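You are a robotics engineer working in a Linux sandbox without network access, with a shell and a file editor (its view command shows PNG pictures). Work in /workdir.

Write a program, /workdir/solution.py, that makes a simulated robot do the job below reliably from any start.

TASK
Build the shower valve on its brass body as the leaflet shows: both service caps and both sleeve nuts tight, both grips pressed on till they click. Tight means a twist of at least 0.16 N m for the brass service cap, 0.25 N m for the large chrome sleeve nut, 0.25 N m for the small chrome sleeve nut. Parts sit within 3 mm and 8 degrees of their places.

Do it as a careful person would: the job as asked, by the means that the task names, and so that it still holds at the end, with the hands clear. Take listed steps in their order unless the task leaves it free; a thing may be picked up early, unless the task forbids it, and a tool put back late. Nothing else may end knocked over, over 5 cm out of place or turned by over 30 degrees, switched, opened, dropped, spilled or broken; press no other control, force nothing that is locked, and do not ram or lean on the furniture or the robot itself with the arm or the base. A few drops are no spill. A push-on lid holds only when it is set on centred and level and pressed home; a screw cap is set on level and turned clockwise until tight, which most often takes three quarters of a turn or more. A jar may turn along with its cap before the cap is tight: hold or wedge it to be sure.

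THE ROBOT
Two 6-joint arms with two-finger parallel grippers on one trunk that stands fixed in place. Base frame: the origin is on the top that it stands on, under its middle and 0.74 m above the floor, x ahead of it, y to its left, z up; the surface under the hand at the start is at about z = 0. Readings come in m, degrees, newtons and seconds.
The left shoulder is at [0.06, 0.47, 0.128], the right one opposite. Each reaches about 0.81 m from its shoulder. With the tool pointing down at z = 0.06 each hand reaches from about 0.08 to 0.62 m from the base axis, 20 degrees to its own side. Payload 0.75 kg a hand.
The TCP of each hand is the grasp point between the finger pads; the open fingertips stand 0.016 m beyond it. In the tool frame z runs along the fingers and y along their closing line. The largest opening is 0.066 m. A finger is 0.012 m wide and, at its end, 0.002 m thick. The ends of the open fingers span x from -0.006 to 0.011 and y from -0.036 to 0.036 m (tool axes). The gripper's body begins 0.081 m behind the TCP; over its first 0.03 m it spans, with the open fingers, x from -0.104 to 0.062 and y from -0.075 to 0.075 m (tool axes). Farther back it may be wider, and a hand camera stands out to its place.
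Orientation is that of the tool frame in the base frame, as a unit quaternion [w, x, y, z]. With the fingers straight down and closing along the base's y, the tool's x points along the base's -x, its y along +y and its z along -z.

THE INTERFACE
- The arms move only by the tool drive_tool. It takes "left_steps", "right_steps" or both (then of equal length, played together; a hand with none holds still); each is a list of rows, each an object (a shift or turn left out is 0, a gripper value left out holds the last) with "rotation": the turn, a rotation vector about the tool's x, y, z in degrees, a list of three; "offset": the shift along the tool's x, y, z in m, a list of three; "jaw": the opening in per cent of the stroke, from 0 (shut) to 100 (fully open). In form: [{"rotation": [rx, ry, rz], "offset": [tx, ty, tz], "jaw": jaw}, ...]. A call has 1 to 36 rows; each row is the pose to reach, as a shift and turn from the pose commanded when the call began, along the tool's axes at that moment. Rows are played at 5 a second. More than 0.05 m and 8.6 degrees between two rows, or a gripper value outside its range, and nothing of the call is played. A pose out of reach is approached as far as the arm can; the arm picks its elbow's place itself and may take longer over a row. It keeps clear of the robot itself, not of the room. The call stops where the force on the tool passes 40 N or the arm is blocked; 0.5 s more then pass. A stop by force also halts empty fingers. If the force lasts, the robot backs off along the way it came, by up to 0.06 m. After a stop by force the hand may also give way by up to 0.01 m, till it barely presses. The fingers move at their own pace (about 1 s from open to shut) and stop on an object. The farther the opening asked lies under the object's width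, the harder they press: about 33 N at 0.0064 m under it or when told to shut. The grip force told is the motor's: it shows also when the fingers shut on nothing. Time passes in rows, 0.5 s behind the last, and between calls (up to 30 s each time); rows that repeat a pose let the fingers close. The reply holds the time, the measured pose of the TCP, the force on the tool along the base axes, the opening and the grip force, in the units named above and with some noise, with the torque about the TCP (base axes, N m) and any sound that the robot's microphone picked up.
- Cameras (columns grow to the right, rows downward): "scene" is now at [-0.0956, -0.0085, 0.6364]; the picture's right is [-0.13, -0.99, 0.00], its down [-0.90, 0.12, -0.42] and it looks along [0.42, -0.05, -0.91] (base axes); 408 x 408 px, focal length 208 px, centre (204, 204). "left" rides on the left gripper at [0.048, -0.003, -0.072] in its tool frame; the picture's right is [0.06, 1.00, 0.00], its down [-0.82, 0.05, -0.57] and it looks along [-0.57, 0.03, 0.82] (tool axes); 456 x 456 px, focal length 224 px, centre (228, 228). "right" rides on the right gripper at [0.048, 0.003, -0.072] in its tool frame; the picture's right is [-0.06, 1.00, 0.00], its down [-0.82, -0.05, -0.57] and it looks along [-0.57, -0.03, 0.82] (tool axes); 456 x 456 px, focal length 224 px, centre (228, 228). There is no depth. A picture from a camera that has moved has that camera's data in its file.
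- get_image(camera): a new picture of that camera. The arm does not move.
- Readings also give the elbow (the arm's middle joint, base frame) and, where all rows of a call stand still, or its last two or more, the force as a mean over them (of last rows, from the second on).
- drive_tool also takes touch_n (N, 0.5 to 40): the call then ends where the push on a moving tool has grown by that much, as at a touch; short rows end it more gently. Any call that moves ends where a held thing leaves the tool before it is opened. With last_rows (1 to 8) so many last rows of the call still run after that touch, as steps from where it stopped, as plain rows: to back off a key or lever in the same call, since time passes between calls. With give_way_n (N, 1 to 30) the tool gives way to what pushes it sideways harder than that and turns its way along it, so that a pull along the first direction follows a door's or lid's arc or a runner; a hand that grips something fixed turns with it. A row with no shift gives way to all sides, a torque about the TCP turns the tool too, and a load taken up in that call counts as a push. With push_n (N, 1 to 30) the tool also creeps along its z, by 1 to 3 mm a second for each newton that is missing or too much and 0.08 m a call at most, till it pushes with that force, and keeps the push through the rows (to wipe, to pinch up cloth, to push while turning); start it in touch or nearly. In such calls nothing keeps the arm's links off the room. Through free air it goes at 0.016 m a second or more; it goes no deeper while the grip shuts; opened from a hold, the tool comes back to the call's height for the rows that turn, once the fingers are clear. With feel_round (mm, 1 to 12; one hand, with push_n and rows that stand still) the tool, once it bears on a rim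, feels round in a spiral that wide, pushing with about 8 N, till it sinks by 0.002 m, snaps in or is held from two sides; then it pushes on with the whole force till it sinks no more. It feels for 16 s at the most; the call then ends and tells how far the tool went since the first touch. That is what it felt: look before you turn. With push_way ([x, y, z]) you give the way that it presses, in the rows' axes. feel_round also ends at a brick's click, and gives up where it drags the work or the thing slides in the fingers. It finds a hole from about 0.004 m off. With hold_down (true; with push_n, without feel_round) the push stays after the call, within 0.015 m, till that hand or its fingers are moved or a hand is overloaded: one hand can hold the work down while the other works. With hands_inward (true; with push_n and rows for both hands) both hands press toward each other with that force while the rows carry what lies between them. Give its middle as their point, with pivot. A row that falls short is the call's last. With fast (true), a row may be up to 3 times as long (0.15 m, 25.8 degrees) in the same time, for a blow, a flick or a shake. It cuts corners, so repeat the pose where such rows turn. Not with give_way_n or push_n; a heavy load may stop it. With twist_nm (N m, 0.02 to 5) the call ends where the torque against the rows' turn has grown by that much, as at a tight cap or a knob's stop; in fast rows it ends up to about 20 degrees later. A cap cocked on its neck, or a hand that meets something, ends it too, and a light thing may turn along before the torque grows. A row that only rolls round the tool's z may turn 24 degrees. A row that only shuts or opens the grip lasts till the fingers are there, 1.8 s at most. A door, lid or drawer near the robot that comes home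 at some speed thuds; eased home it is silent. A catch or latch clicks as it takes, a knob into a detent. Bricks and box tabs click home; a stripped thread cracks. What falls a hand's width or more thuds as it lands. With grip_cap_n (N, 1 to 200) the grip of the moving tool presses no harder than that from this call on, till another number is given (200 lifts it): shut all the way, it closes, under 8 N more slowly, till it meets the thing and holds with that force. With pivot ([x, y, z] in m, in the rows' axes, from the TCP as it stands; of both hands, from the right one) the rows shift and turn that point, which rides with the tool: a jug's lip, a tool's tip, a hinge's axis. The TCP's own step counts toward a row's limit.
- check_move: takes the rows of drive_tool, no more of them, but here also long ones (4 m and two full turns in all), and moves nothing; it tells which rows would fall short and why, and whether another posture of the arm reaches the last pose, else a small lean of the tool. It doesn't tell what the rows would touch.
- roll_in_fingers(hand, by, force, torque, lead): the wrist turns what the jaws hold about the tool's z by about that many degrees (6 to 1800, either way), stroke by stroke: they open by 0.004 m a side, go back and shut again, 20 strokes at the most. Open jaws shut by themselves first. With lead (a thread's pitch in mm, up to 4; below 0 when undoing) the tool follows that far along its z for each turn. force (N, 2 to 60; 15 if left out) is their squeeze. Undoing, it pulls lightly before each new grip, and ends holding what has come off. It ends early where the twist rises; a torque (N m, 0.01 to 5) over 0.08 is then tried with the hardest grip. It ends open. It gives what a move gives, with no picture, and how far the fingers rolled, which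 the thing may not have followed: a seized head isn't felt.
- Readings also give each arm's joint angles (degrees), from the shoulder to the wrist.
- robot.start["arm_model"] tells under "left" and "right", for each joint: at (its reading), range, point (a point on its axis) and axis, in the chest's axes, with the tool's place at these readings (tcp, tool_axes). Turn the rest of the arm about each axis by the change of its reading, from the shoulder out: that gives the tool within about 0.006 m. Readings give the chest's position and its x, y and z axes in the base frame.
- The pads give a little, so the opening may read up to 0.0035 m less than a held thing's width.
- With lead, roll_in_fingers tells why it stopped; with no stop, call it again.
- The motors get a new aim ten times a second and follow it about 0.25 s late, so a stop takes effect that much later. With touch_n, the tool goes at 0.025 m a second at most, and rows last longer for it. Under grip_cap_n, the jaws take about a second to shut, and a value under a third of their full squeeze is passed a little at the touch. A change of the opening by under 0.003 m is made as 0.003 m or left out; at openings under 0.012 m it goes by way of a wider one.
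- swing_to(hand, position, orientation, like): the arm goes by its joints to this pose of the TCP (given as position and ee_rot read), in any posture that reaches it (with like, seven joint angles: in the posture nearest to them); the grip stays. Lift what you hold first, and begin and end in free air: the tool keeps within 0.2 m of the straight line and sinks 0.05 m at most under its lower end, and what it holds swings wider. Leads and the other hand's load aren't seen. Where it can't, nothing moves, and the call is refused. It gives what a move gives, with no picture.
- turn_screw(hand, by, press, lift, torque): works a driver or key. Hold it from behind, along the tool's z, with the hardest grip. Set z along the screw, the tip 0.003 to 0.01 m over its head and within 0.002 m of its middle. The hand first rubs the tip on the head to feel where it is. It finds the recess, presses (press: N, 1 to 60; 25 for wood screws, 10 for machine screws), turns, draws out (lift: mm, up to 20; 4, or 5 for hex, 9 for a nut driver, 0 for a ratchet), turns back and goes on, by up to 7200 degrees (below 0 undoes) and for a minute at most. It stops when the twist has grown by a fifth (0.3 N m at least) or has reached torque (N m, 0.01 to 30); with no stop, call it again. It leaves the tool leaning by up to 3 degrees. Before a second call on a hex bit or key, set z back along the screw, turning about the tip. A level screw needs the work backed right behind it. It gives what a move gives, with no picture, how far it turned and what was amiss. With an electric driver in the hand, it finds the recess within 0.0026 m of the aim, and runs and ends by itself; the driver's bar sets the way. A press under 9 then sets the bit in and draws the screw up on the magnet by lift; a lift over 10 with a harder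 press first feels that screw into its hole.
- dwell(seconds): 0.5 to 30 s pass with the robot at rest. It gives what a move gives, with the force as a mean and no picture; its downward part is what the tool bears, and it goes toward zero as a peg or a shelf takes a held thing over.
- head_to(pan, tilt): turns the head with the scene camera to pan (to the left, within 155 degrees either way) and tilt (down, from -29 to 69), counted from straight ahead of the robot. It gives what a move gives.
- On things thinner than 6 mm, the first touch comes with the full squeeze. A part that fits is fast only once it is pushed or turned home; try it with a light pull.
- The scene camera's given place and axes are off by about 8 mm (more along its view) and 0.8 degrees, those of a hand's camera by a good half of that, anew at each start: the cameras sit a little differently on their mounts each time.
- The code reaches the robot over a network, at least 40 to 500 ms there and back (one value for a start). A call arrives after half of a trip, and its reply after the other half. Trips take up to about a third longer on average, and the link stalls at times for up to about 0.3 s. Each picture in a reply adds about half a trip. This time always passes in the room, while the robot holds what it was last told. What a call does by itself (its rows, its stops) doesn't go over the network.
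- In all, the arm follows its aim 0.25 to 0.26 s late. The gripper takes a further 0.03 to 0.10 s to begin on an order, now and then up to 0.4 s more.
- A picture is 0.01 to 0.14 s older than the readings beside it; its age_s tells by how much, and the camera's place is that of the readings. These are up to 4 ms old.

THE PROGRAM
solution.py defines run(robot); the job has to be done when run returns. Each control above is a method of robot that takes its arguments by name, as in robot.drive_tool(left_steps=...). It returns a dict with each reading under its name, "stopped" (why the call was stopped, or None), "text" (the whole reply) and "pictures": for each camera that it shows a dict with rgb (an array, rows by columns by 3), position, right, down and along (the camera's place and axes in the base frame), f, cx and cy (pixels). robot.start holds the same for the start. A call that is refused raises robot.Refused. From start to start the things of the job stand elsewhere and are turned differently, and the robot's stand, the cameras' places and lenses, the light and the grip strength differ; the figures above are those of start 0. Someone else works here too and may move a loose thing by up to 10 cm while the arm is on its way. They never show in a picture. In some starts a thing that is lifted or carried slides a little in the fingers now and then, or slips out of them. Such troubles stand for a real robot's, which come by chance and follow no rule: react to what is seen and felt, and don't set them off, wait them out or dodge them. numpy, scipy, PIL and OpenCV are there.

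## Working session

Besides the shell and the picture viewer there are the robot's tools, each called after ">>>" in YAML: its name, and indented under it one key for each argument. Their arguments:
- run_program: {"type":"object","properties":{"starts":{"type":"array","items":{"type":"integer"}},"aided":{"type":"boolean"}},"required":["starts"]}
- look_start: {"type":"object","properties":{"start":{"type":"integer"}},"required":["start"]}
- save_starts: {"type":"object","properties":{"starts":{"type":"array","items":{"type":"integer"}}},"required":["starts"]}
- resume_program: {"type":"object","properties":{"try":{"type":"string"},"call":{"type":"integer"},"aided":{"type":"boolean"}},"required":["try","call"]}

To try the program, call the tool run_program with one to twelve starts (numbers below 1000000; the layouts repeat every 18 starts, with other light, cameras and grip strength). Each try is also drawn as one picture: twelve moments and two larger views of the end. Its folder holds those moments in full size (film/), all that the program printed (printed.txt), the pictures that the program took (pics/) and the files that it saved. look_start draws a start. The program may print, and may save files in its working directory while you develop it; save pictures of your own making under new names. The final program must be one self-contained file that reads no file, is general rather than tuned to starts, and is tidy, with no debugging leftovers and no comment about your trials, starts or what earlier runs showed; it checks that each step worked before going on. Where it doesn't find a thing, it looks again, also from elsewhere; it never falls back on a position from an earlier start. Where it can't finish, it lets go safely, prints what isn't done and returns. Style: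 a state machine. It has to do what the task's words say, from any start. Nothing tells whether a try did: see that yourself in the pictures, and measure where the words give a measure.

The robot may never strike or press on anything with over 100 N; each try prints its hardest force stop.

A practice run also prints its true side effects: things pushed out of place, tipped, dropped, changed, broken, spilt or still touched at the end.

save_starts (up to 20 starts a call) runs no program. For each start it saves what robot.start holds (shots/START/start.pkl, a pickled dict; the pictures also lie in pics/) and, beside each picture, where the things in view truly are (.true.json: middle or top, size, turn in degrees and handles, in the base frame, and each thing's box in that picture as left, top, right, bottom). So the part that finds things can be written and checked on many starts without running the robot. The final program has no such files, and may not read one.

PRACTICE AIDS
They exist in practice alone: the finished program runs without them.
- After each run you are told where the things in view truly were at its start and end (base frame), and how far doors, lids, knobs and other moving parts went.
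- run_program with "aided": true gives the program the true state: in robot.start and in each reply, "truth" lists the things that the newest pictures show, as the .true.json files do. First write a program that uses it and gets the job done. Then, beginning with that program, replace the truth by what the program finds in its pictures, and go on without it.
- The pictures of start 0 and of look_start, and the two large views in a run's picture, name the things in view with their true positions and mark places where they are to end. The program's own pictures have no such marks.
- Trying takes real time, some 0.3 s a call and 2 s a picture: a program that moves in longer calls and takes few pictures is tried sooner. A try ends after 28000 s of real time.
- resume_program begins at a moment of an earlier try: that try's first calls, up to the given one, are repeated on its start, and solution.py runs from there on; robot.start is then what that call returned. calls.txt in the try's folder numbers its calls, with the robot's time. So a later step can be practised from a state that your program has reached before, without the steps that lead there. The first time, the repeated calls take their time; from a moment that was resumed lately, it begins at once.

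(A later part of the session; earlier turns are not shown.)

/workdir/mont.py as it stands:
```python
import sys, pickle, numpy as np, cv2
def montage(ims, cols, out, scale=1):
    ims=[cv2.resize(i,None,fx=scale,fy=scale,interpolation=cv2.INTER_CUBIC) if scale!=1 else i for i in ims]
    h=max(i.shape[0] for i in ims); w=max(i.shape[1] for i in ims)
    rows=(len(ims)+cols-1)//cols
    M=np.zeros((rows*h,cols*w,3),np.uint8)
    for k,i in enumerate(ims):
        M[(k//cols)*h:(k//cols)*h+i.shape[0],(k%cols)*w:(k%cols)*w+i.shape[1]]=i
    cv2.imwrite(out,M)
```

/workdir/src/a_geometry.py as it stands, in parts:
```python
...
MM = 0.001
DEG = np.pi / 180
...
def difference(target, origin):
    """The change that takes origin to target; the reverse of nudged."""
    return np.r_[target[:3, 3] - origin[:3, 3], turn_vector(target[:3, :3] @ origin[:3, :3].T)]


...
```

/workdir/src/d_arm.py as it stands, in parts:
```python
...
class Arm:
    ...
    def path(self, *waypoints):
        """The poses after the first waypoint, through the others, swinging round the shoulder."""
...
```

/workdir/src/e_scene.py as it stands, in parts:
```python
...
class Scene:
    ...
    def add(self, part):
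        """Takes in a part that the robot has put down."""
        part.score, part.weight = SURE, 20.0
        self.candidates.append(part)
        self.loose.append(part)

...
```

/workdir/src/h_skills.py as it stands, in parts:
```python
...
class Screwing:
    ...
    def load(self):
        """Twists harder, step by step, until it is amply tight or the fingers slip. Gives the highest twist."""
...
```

>>> run_program:
  starts: [100,101,102,103,104,105,106,107,108]
  aided: true

```text
start 100: the program ran to its end; ended at 464 s after 257 calls; force stops 0; side effects: none; picture: runs/027_start100/film.png
truly, at the start (base frame, m): mesh strainer middle [0.401, 0.241, 0.015], turned -83.0 degrees; green check valve middle [0.378, 0.094, 0.014], turned 98.0 degrees; thermostat cartridge middle [0.382, -0.251, 0.033], turned 7.0 degrees; flow cartridge middle [0.447, -0.187, 0.029], turned -175.0 degrees; red stop ring middle [0.453, 0.314, 0.005], turned 16.0 degrees; brass service cap middle [0.294, 0.278, 0.017], turned -107.0 degrees; brass service cap middle [0.307, 0.063, 0.017], turned 68.0 degrees; large chrome sleeve nut middle [0.324, -0.358, 0.011], turned -122.0 degrees; temperature grip middle [0.182, -0.103, 0.014], turned -161.0 degrees; small chrome sleeve nut middle [0.219, -0.286, 0.011], turned 91.0 degrees; flow grip middle [0.196, -0.351, 0.014], turned -130.0 degrees; check valve holder middle [0.22, 0.12, 0.007], turned -90.0 degrees; leaflet middle [0.6, -0.025, 0.133], turned -93.0 degrees
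truly, at the end (base frame, m): mesh strainer middle [0.255, -0.03, 0.057], turned -120.0 degrees; green check valve middle [0.255, -0.03, 0.068], turned -1.0 degrees; green check valve middle [0.373, 0.092, 0.008], turned 47.0 degrees; thermostat cartridge middle [0.382, -0.251, 0.033], turned 7.0 degrees; flow cartridge middle [0.447, -0.187, 0.029], turned -175.0 degrees; red stop ring middle [0.453, 0.314, 0.005], turned 16.0 degrees; brass service cap middle [0.294, 0.278, 0.017], turned -107.0 degrees; brass service cap middle [0.307, 0.063, 0.017], turned 68.0 degrees; large chrome sleeve nut middle [0.324, -0.358, 0.011], turned -122.0 degrees; temperature grip middle [0.182, -0.103, 0.014], turned -161.0 degrees; small chrome sleeve nut middle [0.219, -0.286, 0.011], turned 91.0 degrees; flow grip middle [0.196, -0.351, 0.014], turned -130.0 degrees; check valve holder middle [0.22, 0.12, 0.007], turned -90.0 degrees; leaflet middle [0.6, -0.025, 0.133], turned -93.0 degrees
carry (check valve): forced drop
grasp (check valve): the left hand did not arrive
grasp (check valve): the left hand did not arrive
recover (check valve): the left hand did not arrive
recover (check valve): the left hand did not arrive
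recover (check valve): the left hand did not arrive
recover (check valve): the left hand did not arrive
recover (check valve): the left hand did not arrive
recover (check valve): the left hand did not arrive
recover (check valve): the left hand did not arrive
recover (check valve): the left hand did not arrive
recover (check valve): the left hand did not arrive
recover (check valve): the left hand did not arrive
recover (check valve): the left hand did not arrive
recover (check valve): the left hand did not arrive
recover (check valve): the left hand did not arrive
recover (check valve): the left hand did not arrive
recover (check valve): the left hand did not arrive
recover (check valve): the left hand did not arrive
recover (check valve): the left hand did not arrive
recover (check valve): the left hand did not arrive
approach (check valve): the left hand did not arrive
approach (check valve): the left hand did not arrive
approach (check valve): the left hand did not arrive
approach (check valve): the left hand did not arrive
approach (check valve): the left hand did not arrive
approach (check valve): the left hand did not arrive
Not done: check valve (cold port), service cap (hot port), service cap (cold port), thermostat cartridge (thermostat port), flow cartridge (flow port), large nut (thermostat port), small nut (flow port), stop ring (thermostat port), temperature grip (thermostat port), flow grip (flow port)
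left 10 t 464.2 calls 257 pics 42 cpu 45

start 101: the program ran to its end; ended at 2446 s after 1074 calls; force stops 0; side effects: none; picture: runs/027_start101/film.png
truly, at the start (base frame, m): mesh strainer middle [0.243, 0.051, 0.015], turned 118.0 degrees; green check valve middle [0.182, 0.01, 0.014], turned -100.0 degrees; thermostat cartridge middle [0.387, -0.371, 0.033], turned 69.0 degrees; flow cartridge middle [0.478, -0.005, 0.029], turned -33.0 degrees; red stop ring middle [0.34, 0.231, 0.005], turned -133.0 degrees; brass service cap middle [0.206, 0.15, 0.017], turned -16.0 degrees; brass service cap middle [0.41, 0.292, 0.017], turned -154.0 degrees; large chrome sleeve nut middle [0.561, -0.161, 0.011], turned 125.0 degrees; temperature grip middle [0.104, 0.018, 0.014], turned 17.0 degrees; small chrome sleeve nut middle [0.318, -0.14, 0.011], turned -90.0 degrees; flow grip middle [0.168, -0.302, 0.014], turned 4.0 degrees; check valve holder middle [0.27, 0.27, 0.007], turned -90.0 degrees; leaflet middle [0.64, 0.137, 0.133], turned -87.0 degrees
truly, at the end (base frame, m): red stop ring middle [0.305, 0.049, 0.085], turned -129.0 degrees; brass service cap middle [0.305, -0.02, 0.069], turned 83.0 degrees; brass service cap middle [0.305, 0.12, 0.069], turned -178.0 degrees; large chrome sleeve nut middle [0.305, 0.05, 0.069], turned 153.0 degrees; temperature grip middle [0.305, 0.05, 0.104], turned 84.0 degrees; small chrome sleeve nut middle [0.39, 0.05, 0.065], turned -75.0 degrees; flow grip middle [0.39, 0.05, 0.096], turned 56.0 degrees; check valve holder middle [0.27, 0.27, 0.007], turned -90.0 degrees
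carry (strainer): forced drop
carry (service cap): forced drop
service cap: it is not on its port
service cap: tight with 0.37 N m after 1093 degrees
grasp (service cap): it is not where it was
grasp (service cap): the left hand did not arrive
service cap: tight with 0.33 N m after 1071 degrees
carry (flow cartridge): forced drop
flow cartridge: it is not on its port
choose (flow cartridge): no hand can take it
choose (flow cartridge): no hand can take it
choose (flow cartridge): no hand can take it
approach (flow cartridge): it is not where it was
approach (flow cartridge): it is not where it was
grasp (flow cartridge): the fingers are 5 mm off
large nut: tight with 0.54 N m after 1087 degrees
small nut: tight with 0.51 N m after 1082 degrees
carry (stop ring): forced drop
The valve is built.
left 0 t 2445.8 calls 1074 pics 177 cpu 141

start 102: the program ran to its end; ended at 1764 s after 953 calls; force stops 0; side effects: none; picture: runs/027_start102/film.png
truly, at the start (base frame, m): mesh strainer middle [0.41, 0.366, 0.015], turned 170.0 degrees; mesh strainer middle [0.32, 0.075, 0.015], turned -92.0 degrees; green check valve middle [0.236, -0.202, 0.014], turned 105.0 degrees; thermostat cartridge middle [0.183, -0.37, 0.033], turned 49.0 degrees; flow cartridge middle [0.187, -0.061, 0.029], turned 171.0 degrees; red stop ring middle [0.19, 0.272, 0.005], turned -93.0 degrees; brass service cap middle [0.374, 0.089, 0.017], turned -168.0 degrees; brass service cap middle [0.287, 0.365, 0.017], turned -81.0 degrees; large chrome sleeve nut middle [0.402, -0.215, 0.011], turned 51.0 degrees; temperature grip middle [0.366, -0.405, 0.014], turned -67.0 degrees; small chrome sleeve nut middle [0.473, -0.049, 0.011], turned 56.0 degrees; flow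 grip middle [0.289, -0.466, 0.014], turned -170.0 degrees; check valve holder middle [0.27, 0.17, 0.007], turned -90.0 degrees; leaflet middle [0.647, 0.039, 0.133], turned -92.0 degrees
truly, at the end (base frame, m): thermostat cartridge middle [0.305, -0.05, 0.076], turned 112.0 degrees; flow cartridge middle [0.39, -0.05, 0.072], turned 151.0 degrees; red stop ring middle [0.305, -0.05, 0.085], turned -98.0 degrees; brass service cap middle [0.305, -0.12, 0.069], turned 179.0 degrees; brass service cap middle [0.305, 0.02, 0.069], turned -106.0 degrees; large chrome sleeve nut middle [0.305, -0.05, 0.069], turned 68.0 degrees; temperature grip middle [0.305, -0.05, 0.104], turned -22.0 degrees; small chrome sleeve nut middle [0.39, -0.05, 0.065], turned 51.0 degrees; flow grip middle [0.39, -0.05, 0.096], turned -131.0 degrees; check valve holder middle [0.27, 0.17, 0.007], turned -90.0 degrees
grasp (strainer): it is not where it was
carry (strainer): forced drop
carry (check valve): forced drop
check valve: it is not on its port
service cap: tight with 0.35 N m after 1075 degrees
service cap: tight with 0.35 N m after 1086 degrees
carry (thermostat cartridge): forced drop
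large nut: tight with 0.63 N m after 1084 degrees
carry (small nut): forced drop
small nut: tight with 0.48 N m after 1091 degrees
carry (flow grip): forced drop
The valve is built.
left 0 t 1763.9 calls 953 pics 144 cpu 114

start 103: the program ran to its end; ended at 1243 s after 595 calls; force stops 0; side effects: sv cap is still touched; picture: runs/027_start103/film.png
truly, at the start (base frame, m): mesh strainer middle [0.353, -0.005, 0.015], turned 2.0 degrees; green check valve middle [0.362, 0.106, 0.014], turned 107.0 degrees; thermostat cartridge middle [0.296, -0.243, 0.033], turned -12.0 degrees; flow cartridge middle [0.338, -0.429, 0.029], turned -36.0 degrees; red stop ring middle [0.386, 0.167, 0.005], turned 146.0 degrees; brass service cap middle [0.276, 0.112, 0.017], turned 46.0 degrees; brass service cap middle [0.163, 0.311, 0.017], turned -26.0 degrees; large chrome sleeve nut middle [0.187, -0.241, 0.011], turned 178.0 degrees; temperature grip middle [0.074, -0.093, 0.014], turned 158.0 degrees; small chrome sleeve nut middle [0.219, -0.336, 0.011], turned 160.0 degrees; flow grip middle [0.369, -0.146, 0.014], turned 160.0 degrees; check valve holder middle [0.188, 0.153, 0.007], turned -99.0 degrees; leaflet middle [0.555, -0.073, 0.133], turned -93.0 degrees
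truly, at the end (base frame, m): thermostat cartridge middle [0.296, -0.243, 0.033], turned -12.0 degrees; flow cartridge middle [0.338, -0.429, 0.029], turned -36.0 degrees; red stop ring middle [0.386, 0.167, 0.005], turned 146.0 degrees; brass service cap middle [0.412, 0.4, 0.016], turned 80.0 degrees; brass service cap middle [0.205, 0.02, 0.069], turned -36.0 degrees; large chrome sleeve nut middle [0.187, -0.241, 0.011], turned 178.0 degrees; temperature grip middle [0.074, -0.093, 0.014], turned 158.0 degrees; small chrome sleeve nut middle [0.219, -0.336, 0.011], turned 160.0 degrees; flow grip middle [0.369, -0.146, 0.014], turned 160.0 degrees; check valve holder middle [0.188, 0.153, 0.007], turned -99.0 degrees
carry (check valve): forced drop
check valve: it is not on its port
service cap: tight with 0.36 N m after 1085 degrees
put_down (service cap): forced drop
search (service cap): it was not found
approach (service cap): it is not where it was
grasp (service cap): the fingers are 3 mm off
grasp (service cap): the fingers are 4 mm off
grasp (service cap): the fingers are 4 mm off
grasp (service cap): there is no room to take it
grasp (service cap): it is not where it was
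grasp (service cap): the left hand did not arrive
approach (service cap): it is not where it was
grasp (service cap): it is not where it was
grasp (service cap): the left hand did not arrive
recover (service cap): the left hand did not arrive
recover (service cap): the left hand did not arrive
recover (service cap): the left hand did not arrive
recover (service cap): the left hand did not arrive
recover (service cap): the left hand did not arrive
recover (service cap): the left hand did not arrive
recover (service cap): the left hand did not arrive
recover (service cap): the left hand did not arrive
recover (service cap): the left hand did not arrive
recover (service cap): the left hand did not arrive
recover (service cap): the left hand did not arrive
recover (service cap): the left hand did not arrive
recover (service cap): the left hand did not arrive
recover (service cap): the left hand did not arrive
Not done: service cap (cold port), thermostat cartridge (thermostat port), flow cartridge (flow port), large nut (thermostat port), small nut (flow port), stop ring (thermostat port), temperature grip (thermostat port), flow grip (flow port)
left 8 t 1243.3 calls 595 pics 138 cpu 109

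start 104: the program ran to its end; ended at 1908 s after 919 calls; force stops 0; side effects: none; picture: runs/027_start104/film.png
truly, at the start (base frame, m): mesh strainer middle [0.295, 0.152, 0.015], turned 170.0 degrees; green check valve middle [0.201, 0.109, 0.014], turned 139.0 degrees; mesh strainer middle [0.407, 0.323, 0.015], turned 177.0 degrees; green check valve middle [0.438, 0.13, 0.014], turned 25.0 degrees; thermostat cartridge middle [0.152, -0.179, 0.033], turned 110.0 degrees; flow cartridge middle [0.13, -0.069, 0.029], turned 140.0 degrees; red stop ring middle [0.118, 0.333, 0.005], turned 154.0 degrees; brass service cap middle [0.572, 0.205, 0.017], turned 145.0 degrees; brass service cap middle [0.181, 0.009, 0.017], turned 153.0 degrees; large chrome sleeve nut middle [0.272, -0.297, 0.011], turned -132.0 degrees; temperature grip middle [0.304, -0.167, 0.014], turned -107.0 degrees; small chrome sleeve nut middle [0.352, -0.246, 0.011], turned -170.0 degrees; flow grip middle [0.405, -0.37, 0.014], turned -166.0 degrees; check valve holder middle [0.22, 0.22, 0.007], turned -90.0 degrees; leaflet middle [0.583, -0.064, 0.133], turned -87.0 degrees
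truly, at the end (base frame, m): thermostat cartridge middle [0.255, 0.0, 0.076], turned 103.0 degrees; flow cartridge middle [0.34, 0.0, 0.072], turned -151.0 degrees; red stop ring middle [0.254, 0.0, 0.085], turned 120.0 degrees; brass service cap middle [0.255, -0.07, 0.069], turned 124.0 degrees; brass service cap middle [0.255, 0.07, 0.069], turned -163.0 degrees; large chrome sleeve nut middle [0.255, 0.0, 0.069], turned -108.0 degrees; temperature grip middle [0.255, 0.0, 0.104], turned -89.0 degrees; small chrome sleeve nut middle [0.34, 0.0, 0.065], turned -143.0 degrees; flow grip middle [0.34, 0.0, 0.096], turned -119.0 degrees; check valve holder middle [0.22, 0.22, 0.007], turned -90.0 degrees
carry (strainer): forced drop
grasp (strainer): the fingers are 3 mm off
carry (service cap): forced drop
service cap: tight with 0.30 N m after 1094 degrees
service cap: tight with 0.29 N m after 1087 degrees
carry (flow cartridge): forced drop
grasp (flow cartridge): the fingers are 5 mm off
grasp (flow cartridge): it is not where it was
large nut: tight with 0.52 N m after 1101 degrees
small nut: tight with 0.48 N m after 1082 degrees
carry (stop ring): forced drop
The valve is built.
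left 0 t 1907.9 calls 919 pics 135 cpu 102

start 105: the program ran to its end; ended at 2183 s after 1078 calls; force stops 0; side effects: none; picture: runs/027_start105/film.png
truly, at the start (base frame, m): mesh strainer middle [0.3, 0.356, 0.015], turned 28.0 degrees; green check valve middle [0.281, 0.212, 0.014], turned -99.0 degrees; mesh strainer middle [0.463, -0.103, 0.015], turned -165.0 degrees; thermostat cartridge middle [0.229, -0.338, 0.033], turned 122.0 degrees; flow cartridge middle [0.47, -0.436, 0.029], turned -94.0 degrees; red stop ring middle [0.425, 0.174, 0.005], turned -12.0 degrees; brass service cap middle [0.355, 0.425, 0.017], turned 21.0 degrees; brass service cap middle [0.481, 0.274, 0.017], turned -61.0 degrees; large chrome sleeve nut middle [0.443, -0.212, 0.011], turned -32.0 degrees; temperature grip middle [0.211, -0.187, 0.014], turned 92.0 degrees; small chrome sleeve nut middle [0.306, -0.348, 0.011], turned -54.0 degrees; flow grip middle [0.394, -0.33, 0.014], turned -170.0 degrees; check valve holder middle [0.22, 0.22, 0.007], turned -90.0 degrees; leaflet middle [0.615, 0.018, 0.133], turned -89.0 degrees
truly, at the end (base frame, m): thermostat cartridge middle [0.255, 0.0, 0.076], turned 168.0 degrees; flow cartridge middle [0.34, 0.0, 0.072], turned -43.0 degrees; red stop ring middle [0.255, 0.0, 0.085], turned -37.0 degrees; brass service cap middle [0.255, 0.07, 0.069], turned -30.0 degrees; brass service cap middle [0.255, -0.07, 0.069], turned -96.0 degrees; large chrome sleeve nut middle [0.255, 0.0, 0.069], turned 1.0 degrees; temperature grip middle [0.255, 0.0, 0.104], turned 106.0 degrees; small chrome sleeve nut middle [0.34, 0.0, 0.065], turned -116.0 degrees; flow grip middle [0.34, 0.0,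 0.096], turned -127.0 degrees; check valve holder middle [0.22, 0.22, 0.007], turned -90.0 degrees
carry (strainer): forced drop
strainer: it is not on its port
carry (check valve): forced drop
service cap: tight with 0.33 N m after 1086 degrees
service cap: tight with 0.39 N m after 1073 degrees
carry (thermostat cartridge): forced drop
grasp (thermostat cartridge): the fingers are 3 mm off
large nut: tight with 0.55 N m after 1095 degrees
carry (small nut): forced drop
set_on (small nut): it caught on the rim
approach (small nut): it is not where it was
STOP 1685.0 stopped in row 7 (right hand): the held thing left the tool; the comma
grasp (small nut): the right hand was stopped: stopped in row 7 (right hand): the held thing left the tool; the commanded pose is now the measured one
small nut: tight with 0.49 N m after 1097 degrees
carry (flow grip): forced drop
flow grip: it is not on its port
The valve is built.
left 0 t 2182.7 calls 1078 pics 172 cpu 109

start 106: the program ran to its end; ended at 2695 s after 1202 calls; force stops 0; side effects: none; picture: runs/027_start106/film.png
truly, at the start (base frame, m): mesh strainer middle [0.368, 0.203, 0.015], turned -110.0 degrees; green check valve middle [0.36, 0.337, 0.014], turned 178.0 degrees; mesh strainer middle [0.514, 0.354, 0.015], turned -32.0 degrees; thermostat cartridge middle [0.491, 0.122, 0.033], turned 145.0 degrees; flow cartridge middle [0.471, -0.124, 0.029], turned -171.0 degrees; red stop ring middle [0.235, 0.386, 0.005], turned 100.0 degrees; brass service cap middle [0.216, 0.104, 0.017], turned 126.0 degrees; brass service cap middle [0.189, 0.254, 0.017], turned -84.0 degrees; large chrome sleeve nut middle [0.269, -0.379, 0.011], turned -58.0 degrees; temperature grip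 middle [0.404, -0.271, 0.014], turned 5.0 degrees; small chrome sleeve nut middle [0.381, -0.172, 0.011], turned 71.0 degrees; flow grip middle [0.223, -0.261, 0.014], turned -102.0 degrees; check valve holder middle [0.27, 0.27, 0.007], turned -90.0 degrees; leaflet middle [0.652, 0.118, 0.133], turned -94.0 degrees
truly, at the end (base frame, m): thermostat cartridge middle [0.305, 0.05, 0.076], turned 129.0 degrees; red stop ring middle [0.305, 0.049, 0.085], turned 62.0 degrees; brass service cap middle [0.305, 0.12, 0.069], turned 141.0 degrees; brass service cap middle [0.305, -0.02, 0.069], turned 59.0 degrees; large chrome sleeve nut middle [0.305, 0.05, 0.069], turned 52.0 degrees; temperature grip middle [0.305, 0.05, 0.104], turned 81.0 degrees; small chrome sleeve nut middle [0.39, 0.05, 0.065], turned 83.0 degrees; flow grip middle [0.39, 0.05, 0.096], turned -98.0 degrees; check valve holder middle [0.27, 0.276, 0.007], turned -90.0 degrees
carry (check valve): forced drop
check valve: it is not on its port
service cap: tight with 0.34 N m after 1074 degrees
carry (service cap): forced drop
approach (service cap): it is not where it was
service cap: tight with 0.33 N m after 1093 degrees
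carry (large nut): forced drop
grasp (large nut): it is not where it was
approach (large nut): it is not where it was
approach (large nut): it is not where it was
approach (large nut): the right hand did not arrive
approach (large nut): it is not where it was
grasp (large nut): it is not where it was
approach (large nut): it is not where it was
choose (large nut): the right hand did not arrive
grasp (large nut): it is not where it was
approach (large nut): it is not where it was
approach (large nut): it is not where it was
approach (large nut): it is not where it was
approach (large nut): it is not where it was
approach (large nut): it is not where it was
grasp (large nut): the right hand did not arrive
grasp (large nut): the right hand did not arrive
put_down (large nut): the right hand did not arrive
approach (large nut): it is not where it was
large nut: tight with 0.51 N m after 1097 degrees
small nut: tight with 0.53 N m after 1078 degrees
carry (temperature grip): forced drop
The valve is built.
left 0 t 2694.4 calls 1202 pics 244 cpu 194

start 107: the program ran to its end; ended at 2004 s after 995 calls; force stops 1, the hardest at 40 N; side effects: none; picture: runs/027_start107/film.png
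truly, at the start (base frame, m): mesh strainer middle [0.465, 0.044, 0.015], turned 65.0 degrees; green check valve middle [0.21, 0.056, 0.014], turned 39.0 degrees; mesh strainer middle [0.378, 0.096, 0.015], turned 101.0 degrees; thermostat cartridge middle [0.242, -0.425, 0.033], turned 69.0 degrees; flow cartridge middle [0.444, -0.398, 0.029], turned -117.0 degrees; red stop ring middle [0.473, -0.167, 0.005], turned 71.0 degrees; brass service cap middle [0.394, 0.166, 0.017], turned -85.0 degrees; brass service cap middle [0.239, 0.333, 0.017], turned 66.0 degrees; large chrome sleeve nut middle [0.126, -0.147, 0.011], turned -86.0 degrees; temperature grip middle [0.373, -0.283, 0.014], turned -161.0 degrees; small chrome sleeve nut middle [0.203, -0.219, 0.011], turned 140.0 degrees; flow grip middle [0.3, -0.199, 0.014], turned -67.0 degrees; check valve holder middle [0.27, 0.17, 0.007], turned -90.0 degrees; leaflet middle [0.634, -0.107, 0.133], turned -84.0 degrees
truly, at the end (base frame, m): brass service cap middle [0.305, -0.12, 0.069], turned -152.0 degrees; brass service cap middle [0.305, 0.02, 0.069], turned 53.0 degrees; large chrome sleeve nut middle [0.305, -0.05, 0.069], turned -107.0 degrees; temperature grip middle [0.305, -0.05, 0.104], turned -136.0 degrees; small chrome sleeve nut middle [0.39, -0.05, 0.065], turned 128.0 degrees; flow grip middle [0.39, -0.05, 0.096], turned -72.0 degrees; check valve holder middle [0.27, 0.17, 0.007], turned -90.0 degrees
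carry (strainer): forced drop
carry (service cap): forced drop
service cap: it is not on its port
service cap: tight with 0.34 N m after 1073 degrees
grasp (service cap): it is not where it was
approach (service cap): it is not where it was
approach (service cap): it is not where it was
approach (service cap): it is not where it was
service cap: tight with 0.35 N m after 1087 degrees
carry (flow cartridge): forced drop
STOP 1496.0 stopped in row 3 (right hand): the force on the tool passed its limit 
large nut: tight with 0.56 N m after 1106 degrees
small nut: tight with 0.57 N m after 1076 degrees
carry (stop ring): forced drop
The valve is built.
left 0 t 2003.5 calls 995 pics 170 cpu 139

start 108: the program ran to its end; ended at 2248 s after 1098 calls; force stops 0; side effects: none; picture: runs/027_start108/film.png
truly, at the start (base frame, m): mesh strainer middle [0.458, -0.046, 0.015], turned 143.0 degrees; mesh strainer middle [0.175, -0.043, 0.015], turned -142.0 degrees; green check valve middle [0.287, 0.17, 0.014], turned 65.0 degrees; thermostat cartridge middle [0.406, -0.228, 0.033], turned -110.0 degrees; flow cartridge middle [0.276, -0.472, 0.029], turned 129.0 degrees; red stop ring middle [0.337, 0.196, 0.005], turned -92.0 degrees; brass service cap middle [0.428, 0.146, 0.017], turned -79.0 degrees; brass service cap middle [0.442, 0.349, 0.017], turned -107.0 degrees; large chrome sleeve nut middle [0.208, -0.358, 0.011], turned -17.0 degrees; temperature grip middle [0.319, -0.369, 0.014], turned 153.0 degrees; small chrome sleeve nut middle [0.447, 0.03, 0.011], turned 177.0 degrees; flow grip middle [0.105, -0.172, 0.014], turned -29.0 degrees; check valve holder middle [0.22, 0.22, 0.007], turned -90.0 degrees; leaflet middle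 [0.599, 0.0, 0.133], turned -90.0 degrees
truly, at the end (base frame, m): thermostat cartridge middle [0.255, 0.0, 0.076], turned 37.0 degrees; flow cartridge middle [0.34, 0.0, 0.072], turned -175.0 degrees; red stop ring middle [0.256, 0.0, 0.085], turned -131.0 degrees; brass service cap middle [0.255, -0.07, 0.069], turned -106.0 degrees; brass service cap middle [0.255, 0.07, 0.069], turned -146.0 degrees; large chrome sleeve nut middle [0.255, 0.0, 0.069], turned 9.0 degrees; temperature grip middle [0.255, 0.0, 0.104], turned -160.0 degrees; small chrome sleeve nut middle [0.34, 0.0, 0.065], turned -176.0 degrees; flow grip middle [0.34, 0.0, 0.096], turned 137.0 degrees; check valve holder middle [0.22, 0.22, 0.007], turned -90.0 degrees
grasp (strainer): the fingers are 4 mm off
carry (strainer): forced drop
grasp (strainer): it is not where it was
grasp (strainer): it is not where it was
carry (check valve): forced drop
service cap: tight with 0.34 N m after 1082 degrees
STOP 1007.3 stopped in row 4 (left hand): the held thing left the tool; the comman
carry (service cap): the left hand was stopped: stopped in row 4 (left hand): the held thing left the tool; the commanded pose is now the measured one
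service cap: tight with 0.34 N m after 1082 degrees
carry (thermostat cartridge): forced drop
large nut: tight with 0.56 N m after 1103 degrees
carry (small nut): forced drop
small nut: it is not on its port
small nut: tight with 0.48 N m after 1087 degrees
grasp (stop ring): it is not where it was
carry (flow grip): forced drop
The valve is built.
left 0 t 2247.5 calls 1098 pics 184 cpu 138
```

```bash
cd /workdir; cat mv.py; grep -n "FORCED" -A32 runs/027_start100/events.txt | cut -c1-170
```

```text
from lib import *
D=load(sys.argv[1]+'/log.pkl'); a,b=map(float,sys.argv[2:4])
for m in D['moves']:
    if a<=m['t']<=b: print(f"{m['t']:.0f} n{m['n']} miss",difference(m['tool'],m['target'])[:3]/MM,'z %.1f'%(m['tool'][2,3]/MM),'cmd-q',(m['cmd']-m['q'])/DEG,'roll %.0f'%(m['q'][5]/DEG),'push %.0f'%m['push'],'F',m['F'],'Tz',m['T'][2],'op %.1f'%(m['opening']/MM),'STOP' if m['stopped'] else '')
65:304s #164 FORCED DROP check valve [325.  27. 130.]
66-304s #164 !! forced drop
67-304s #164 recover check valve left
68-305s #165 search check valve left
69-308s #167    truth [0.373, 0.092, 0.008] tilt 83 foot -6.00 yaw 47.00
70-313s #169    truth [0.373, 0.092, 0.008] tilt 83 foot -6.00 yaw 47.00
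71-318s #171    truth [0.373, 0.092, 0.008] tilt 83 foot -6.00 yaw 47.00
72-322s #173    truth [0.373, 0.092, 0.008] tilt 83 foot -6.00 yaw 47.00
73-327s #175    truth [0.373, 0.092, 0.008] tilt 83 foot -6.00 yaw 47.00
74-327s #175 choose check valve left
75-327s #175 approach check valve right tilt 16 w16 way 0->0 at [ 74. -59.  14.] b0.57 r 0.41 relay False
76-345s #178 grasp check valve right
77-352s #184    truth [0.071, -0.059, 0.014] tilt 0 foot 0.00 yaw 17.00
78-356s #186 carry check valve right
79-359s #187 set_on check valve right
80-359s #188    truth [0.254, -0.031, 0.106] tilt 2 foot 92.00 yaw 0.00 inhand [-0.2  0.2 -0.2] tilt 0.3
81-366s #194       F0 z73.9 xy0.7,2.0 aim0.0,0.0,72.0 read[-0.3, 0.0, 2.5]  
82-367s #195       F0 z71.7 xy0.4,2.0 aim0.0,0.0,69.9 read[0.0, 1.8, 3.4]  
83-368s #196       F0 z69.3 xy0.0,1.4 aim0.0,0.0,67.7 read[-0.1, 1.8, 3.5]  
84-369s #197       F0 z66.6 xy0.6,1.4 aim0.0,0.0,65.3 read[0.8, 0.5, 2.9]  
85-370s #198       F0 z64.7 xy0.6,1.5 aim0.0,0.0,63.0 read[0.1, 0.0, 4.9]  
86-372s #199       F0 z62.7 xy0.4,1.3 aim0.0,0.0,60.7 read[0.2, 1.2, 4.4]  
87-373s #200       F0 z60.5 xy0.7,1.2 aim0.0,0.0,58.7 read[1.6, 0.2, 4.8]  
88-374s #201       F0 z57.8 xy0.6,1.0 aim0.0,0.0,56.5 read[-1.0, -1.3, 3.9]  
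89-375s #202       F0 z55.8 xy0.6,0.9 aim0.0,0.0,53.8 read[-0.2, -1.7, 5.0]  
90-376s #203       F0 z53.7 xy0.8,1.1 aim0.0,0.0,51.8 read[-0.2, -0.3, 4.7]  
91-377s #204       F0 z53.0 xy0.7,1.4 aim0.0,0.0,49.7 read[-1.0, 0.7, 7.1]  
92-379s #205       F3 z52.7 xy1.3,1.6 aim0.0,0.0,49.0 read[-0.6, -4.1, 11.4]  
93-380s #206       F6 z52.8 xy1.2,1.7 aim0.0,0.0,48.7 read[-1.4, -1.8, 14.3]  
94-381s #207       F0 z52.8 xy1.2,1.7 aim0.0,0.0,48.7 read[0.6, -1.1, 8.4]  
95-384s #209 inspect check valve right
96-384s #210    truth [0.255, -0.03, 0.068] tilt 0 foot 54.00 yaw -1.00
97-384s #210 next_step check valve right
```

```bash
cd /workdir && sed -n 97,112p runs/027_start100/events.txt | cut -c1-170; cat > mv3.py <<'E'
from lib import *
D=load(sys.argv[1]+'/log.pkl'); a,b=map(float,sys.argv[2:4])
for m in D['moves']:
    if a<=m['t']<=b: print(f"{m['t']:.0f} {m['side'][0]} n{m['n']} at",(m['target'][:3,3]/MM).round(),'miss',(difference(m['tool'],m['target'])[:3]/MM).round(),'goal',(m['goal']/DEG).round(),'cmd-q',((m['cmd']-m['q'])/DEG).round(1),'F',np.round(m['F']),'STOP' if m['stopped'] else '')
E
python3 mv3.py runs/027_start100 385 428
```

```text
384s #210 next_step check valve right
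384s #210 choose check valve right
395s #213    truth [0.373, 0.092, 0.008] tilt 83 foot -6.00 yaw 47.00
401s #215    truth [0.255, -0.03, 0.068] tilt 0 foot 54.00 yaw -1.00
405s #217    truth [0.373, 0.092, 0.008] tilt 83 foot -6.00 yaw 47.00
410s #219    truth [0.373, 0.092, 0.008] tilt 83 foot -6.00 yaw 47.00
414s #221    truth [0.373, 0.092, 0.008] tilt 83 foot -6.00 yaw 47.00
414s #221 choose check valve right
414s #221 approach check valve left tilt 50 w16 way 1->0 at [373.  94.   7.] b0.72 r 0.49 relay True
420s #223 grasp check valve left
422s #224 !! the left hand did not arrive
422s #224 recover check valve left
424s #225 choose check valve left
424s #225 approach check valve left tilt 50 w16 way 1->0 at [373.  95.   7.] b0.74 r 0.49 relay True
426s #227 grasp check valve left
430s #230 !! the left hand did not arrive
390 r n25 at [ 309. -448.  220.] miss [-1.  2. -3.] goal [  5. -20. 112.  -2.  90.   1.] cmd-q [ 0.4 -0.3 -0.1 -0.9  0.5  0.5] F [5. 1. 1.] 
395 l n21 at [393.  76. 155.] miss [-0. -0.  2.] goal [-50.  33.  55.  -0.  92.   0.] cmd-q [-0.1 -1.2  0.4  0.2 -0.1 -0.1] F [ 12. -14.   3.] 
401 l n26 at [369.   5. 108.] miss [-1. -0.  0.] goal [ -57.   46.   40.   -0.   93. -146.] cmd-q [-0.  -0.4  1.2  0.1 -1.   0.1] F [-11.  14.  -3.] 
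405 l n19 at [284.  98. 108.] miss [-1.  0.  2.] goal [-59.  17.  90.  -0.  73. -59.] cmd-q [ 0.  -0.9  0.3 -0.1 -0.3  0.7] F [  6. -10.  -1.] 
410 l n19 at [377. 184. 108.] miss [-1. -1.  2.] goal [-43.  16.  91.  -0.  72.  48.] cmd-q [ 0.  -0.4  0.3  0.3 -0.2  0.1] F [ 5. -4.  2.] 
414 l n19 at [462.  90. 108.] miss [-0. -0. -1.] goal [-44.  45.  44.  -0.  91. 137.] cmd-q [-0.1 -0.1  0.5  0.2 -0.2  0.2] F [ 3. -3.  3.] 
420 l n15 at [360. 112.  92.] miss [ 5. -2. 17.] goal [ -46.    9.  113.  -22.   27. -164.] cmd-q [   0.8   -0.8    7.4   -9.6  -10.2 -339.1] F [ 8. -8. -1.] 
422 l n8 at [360. 113.  42.] miss [-0. -4. 35.] goal [ -46.   14.  116.  -33.   19. -151.] cmd-q [   2.1    2.9    6.5  -20.2  -10.6 -326.1] F [ 1. -1.  3.] 
424 l n4 at [360. 109.  92.] miss [-2.  0. -3.] goal [-48.  10. 108. -11.  34. 170.] cmd-q [ 0.2 -1.2 -0.6 -0.3  0.2 -0. ] F [ 1. -1. -6.] 
426 l n10 at [360. 113.  92.] miss [-1. -3. 15.] goal [ -46.    9.  113.  -23.   27. -162.] cmd-q [   1.9   -0.5    6.8  -11.6  -10.2 -336.6] F [ 6. -6.  0.] 
```

```bash
cd /workdir && python3 - <<'E'
from lib import *
import glob
for run,t in (('100',None),):
    fs=sorted(glob.glob(f'runs/027_start{run}/snap/*.pkl'),key=lambda f:int(os.path.basename(f)[:-4]))
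    seen=set()
    for f in fs:
        j=load(f)
        if j.arm is None: continue
        tx=j.arm.reply['text']; extra=[l for l in tx.split('\n') if not any(l.startswith(p) for p in ('time','left_','right_','chest','head','left joints','right joints'))]
        if extra and tuple(extra) not in seen: seen.add(tuple(extra)); print(f,extra)
E
```

```text
runs/027_start100/snap/223.pkl ['left hand out of reach, approached as far as the arm can: row 10 (row 10: joint 6 at its end (1 is at the shoulder); short by 0.003 m and 6.0 degrees)']
runs/027_start100/snap/224.pkl ['left hand out of reach, approached as far as the arm can: row 8 (row 8: joint 6 at its end (1 is at the shoulder); short by 0.004 m and 1.0 degrees)']
runs/027_start100/snap/227.pkl ['left hand out of reach, approached as far as the arm can: row 5 (row 5: joint 6 at its end (1 is at the shoulder); short by 0.003 m and 6.0 degrees)']
runs/027_start100/snap/230.pkl ['left hand out of reach, approached as far as the arm can: row 1 (row 1: joint 6 at its end (1 is at the shoulder); short by 0.014 m and 4.0 degrees)']
runs/027_start100/snap/231.pkl ['left hand out of reach, approached as far as the arm can: row 1 (row 1: joint 6 at its end (1 is at the shoulder); short by 0.007 m and 5.0 degrees)']
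runs/027_start100/snap/232.pkl ['left hand out of reach, approached as far as the arm can: row 1 (row 1: joint 6 at its end (1 is at the shoulder); short by 0.009 m and 4.0 degrees)']
runs/027_start100/snap/233.pkl ['left hand out of reach, approached as far as the arm can: row 1 (row 1: joint 6 at its end (1 is at the shoulder); short by 0.01 m and 4.0 degrees)']
runs/027_start100/snap/240.pkl ['left hand out of reach, approached as far as the arm can: row 1 (row 1: joint 6 at its end (1 is at the shoulder); short by 0.008 m and 4.0 degrees)']
runs/027_start100/snap/244.pkl ['left hand out of reach, approached as far as the arm can: row 1 (row 1: joint 6 at its end (1 is at the shoulder); short by 0.007 m and 3.0 degrees)']
runs/027_start100/snap/246.pkl ['left hand out of reach, approached as far as the arm can: row 1 (row 1: joint 6 at its end (1 is at the shoulder); short by 0.006 m and 3.0 degrees)']
runs/027_start100/snap/250.pkl ['left hand out of reach, approached as far as the arm can: row 9 (row 9: joint 4 at its end (1 is at the shoulder); short by 0.005 m and 7.0 degrees)']
runs/027_start100/snap/252.pkl ['left hand out of reach, approached as far as the arm can: row 1 (row 1: joint 6 at its end (1 is at the shoulder); short by 0.002 m and 4.0 degrees)']
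runs/027_start100/snap/253.pkl ['left hand out of reach, approached as far as the arm can: row 1 (row 1: joint 6 at its end (1 is at the shoulder); short by 0.008 m and 3.0 degrees)']
runs/027_start100/snap/254.pkl ['left hand out of reach, approached as far as the arm can: row 1 (row 1: joint 4, 6 at its end (1 is at the shoulder); short by 0.006 m and 5.0 degrees)']
runs/027_start100/snap/255.pkl ['left hand out of reach, approached as far as the arm can: row 4 (row 4: joint 4 at its end (1 is at the shoulder); short by 0.002 m and 4.0 degrees)']
runs/027_start100/snap/256.pkl ['left hand out of reach, approached as far as the arm can: row 4 (row 4: joint 4, 6 at its end (1 is at the shoulder); short by 0.002 m and 3.0 degrees)']
```

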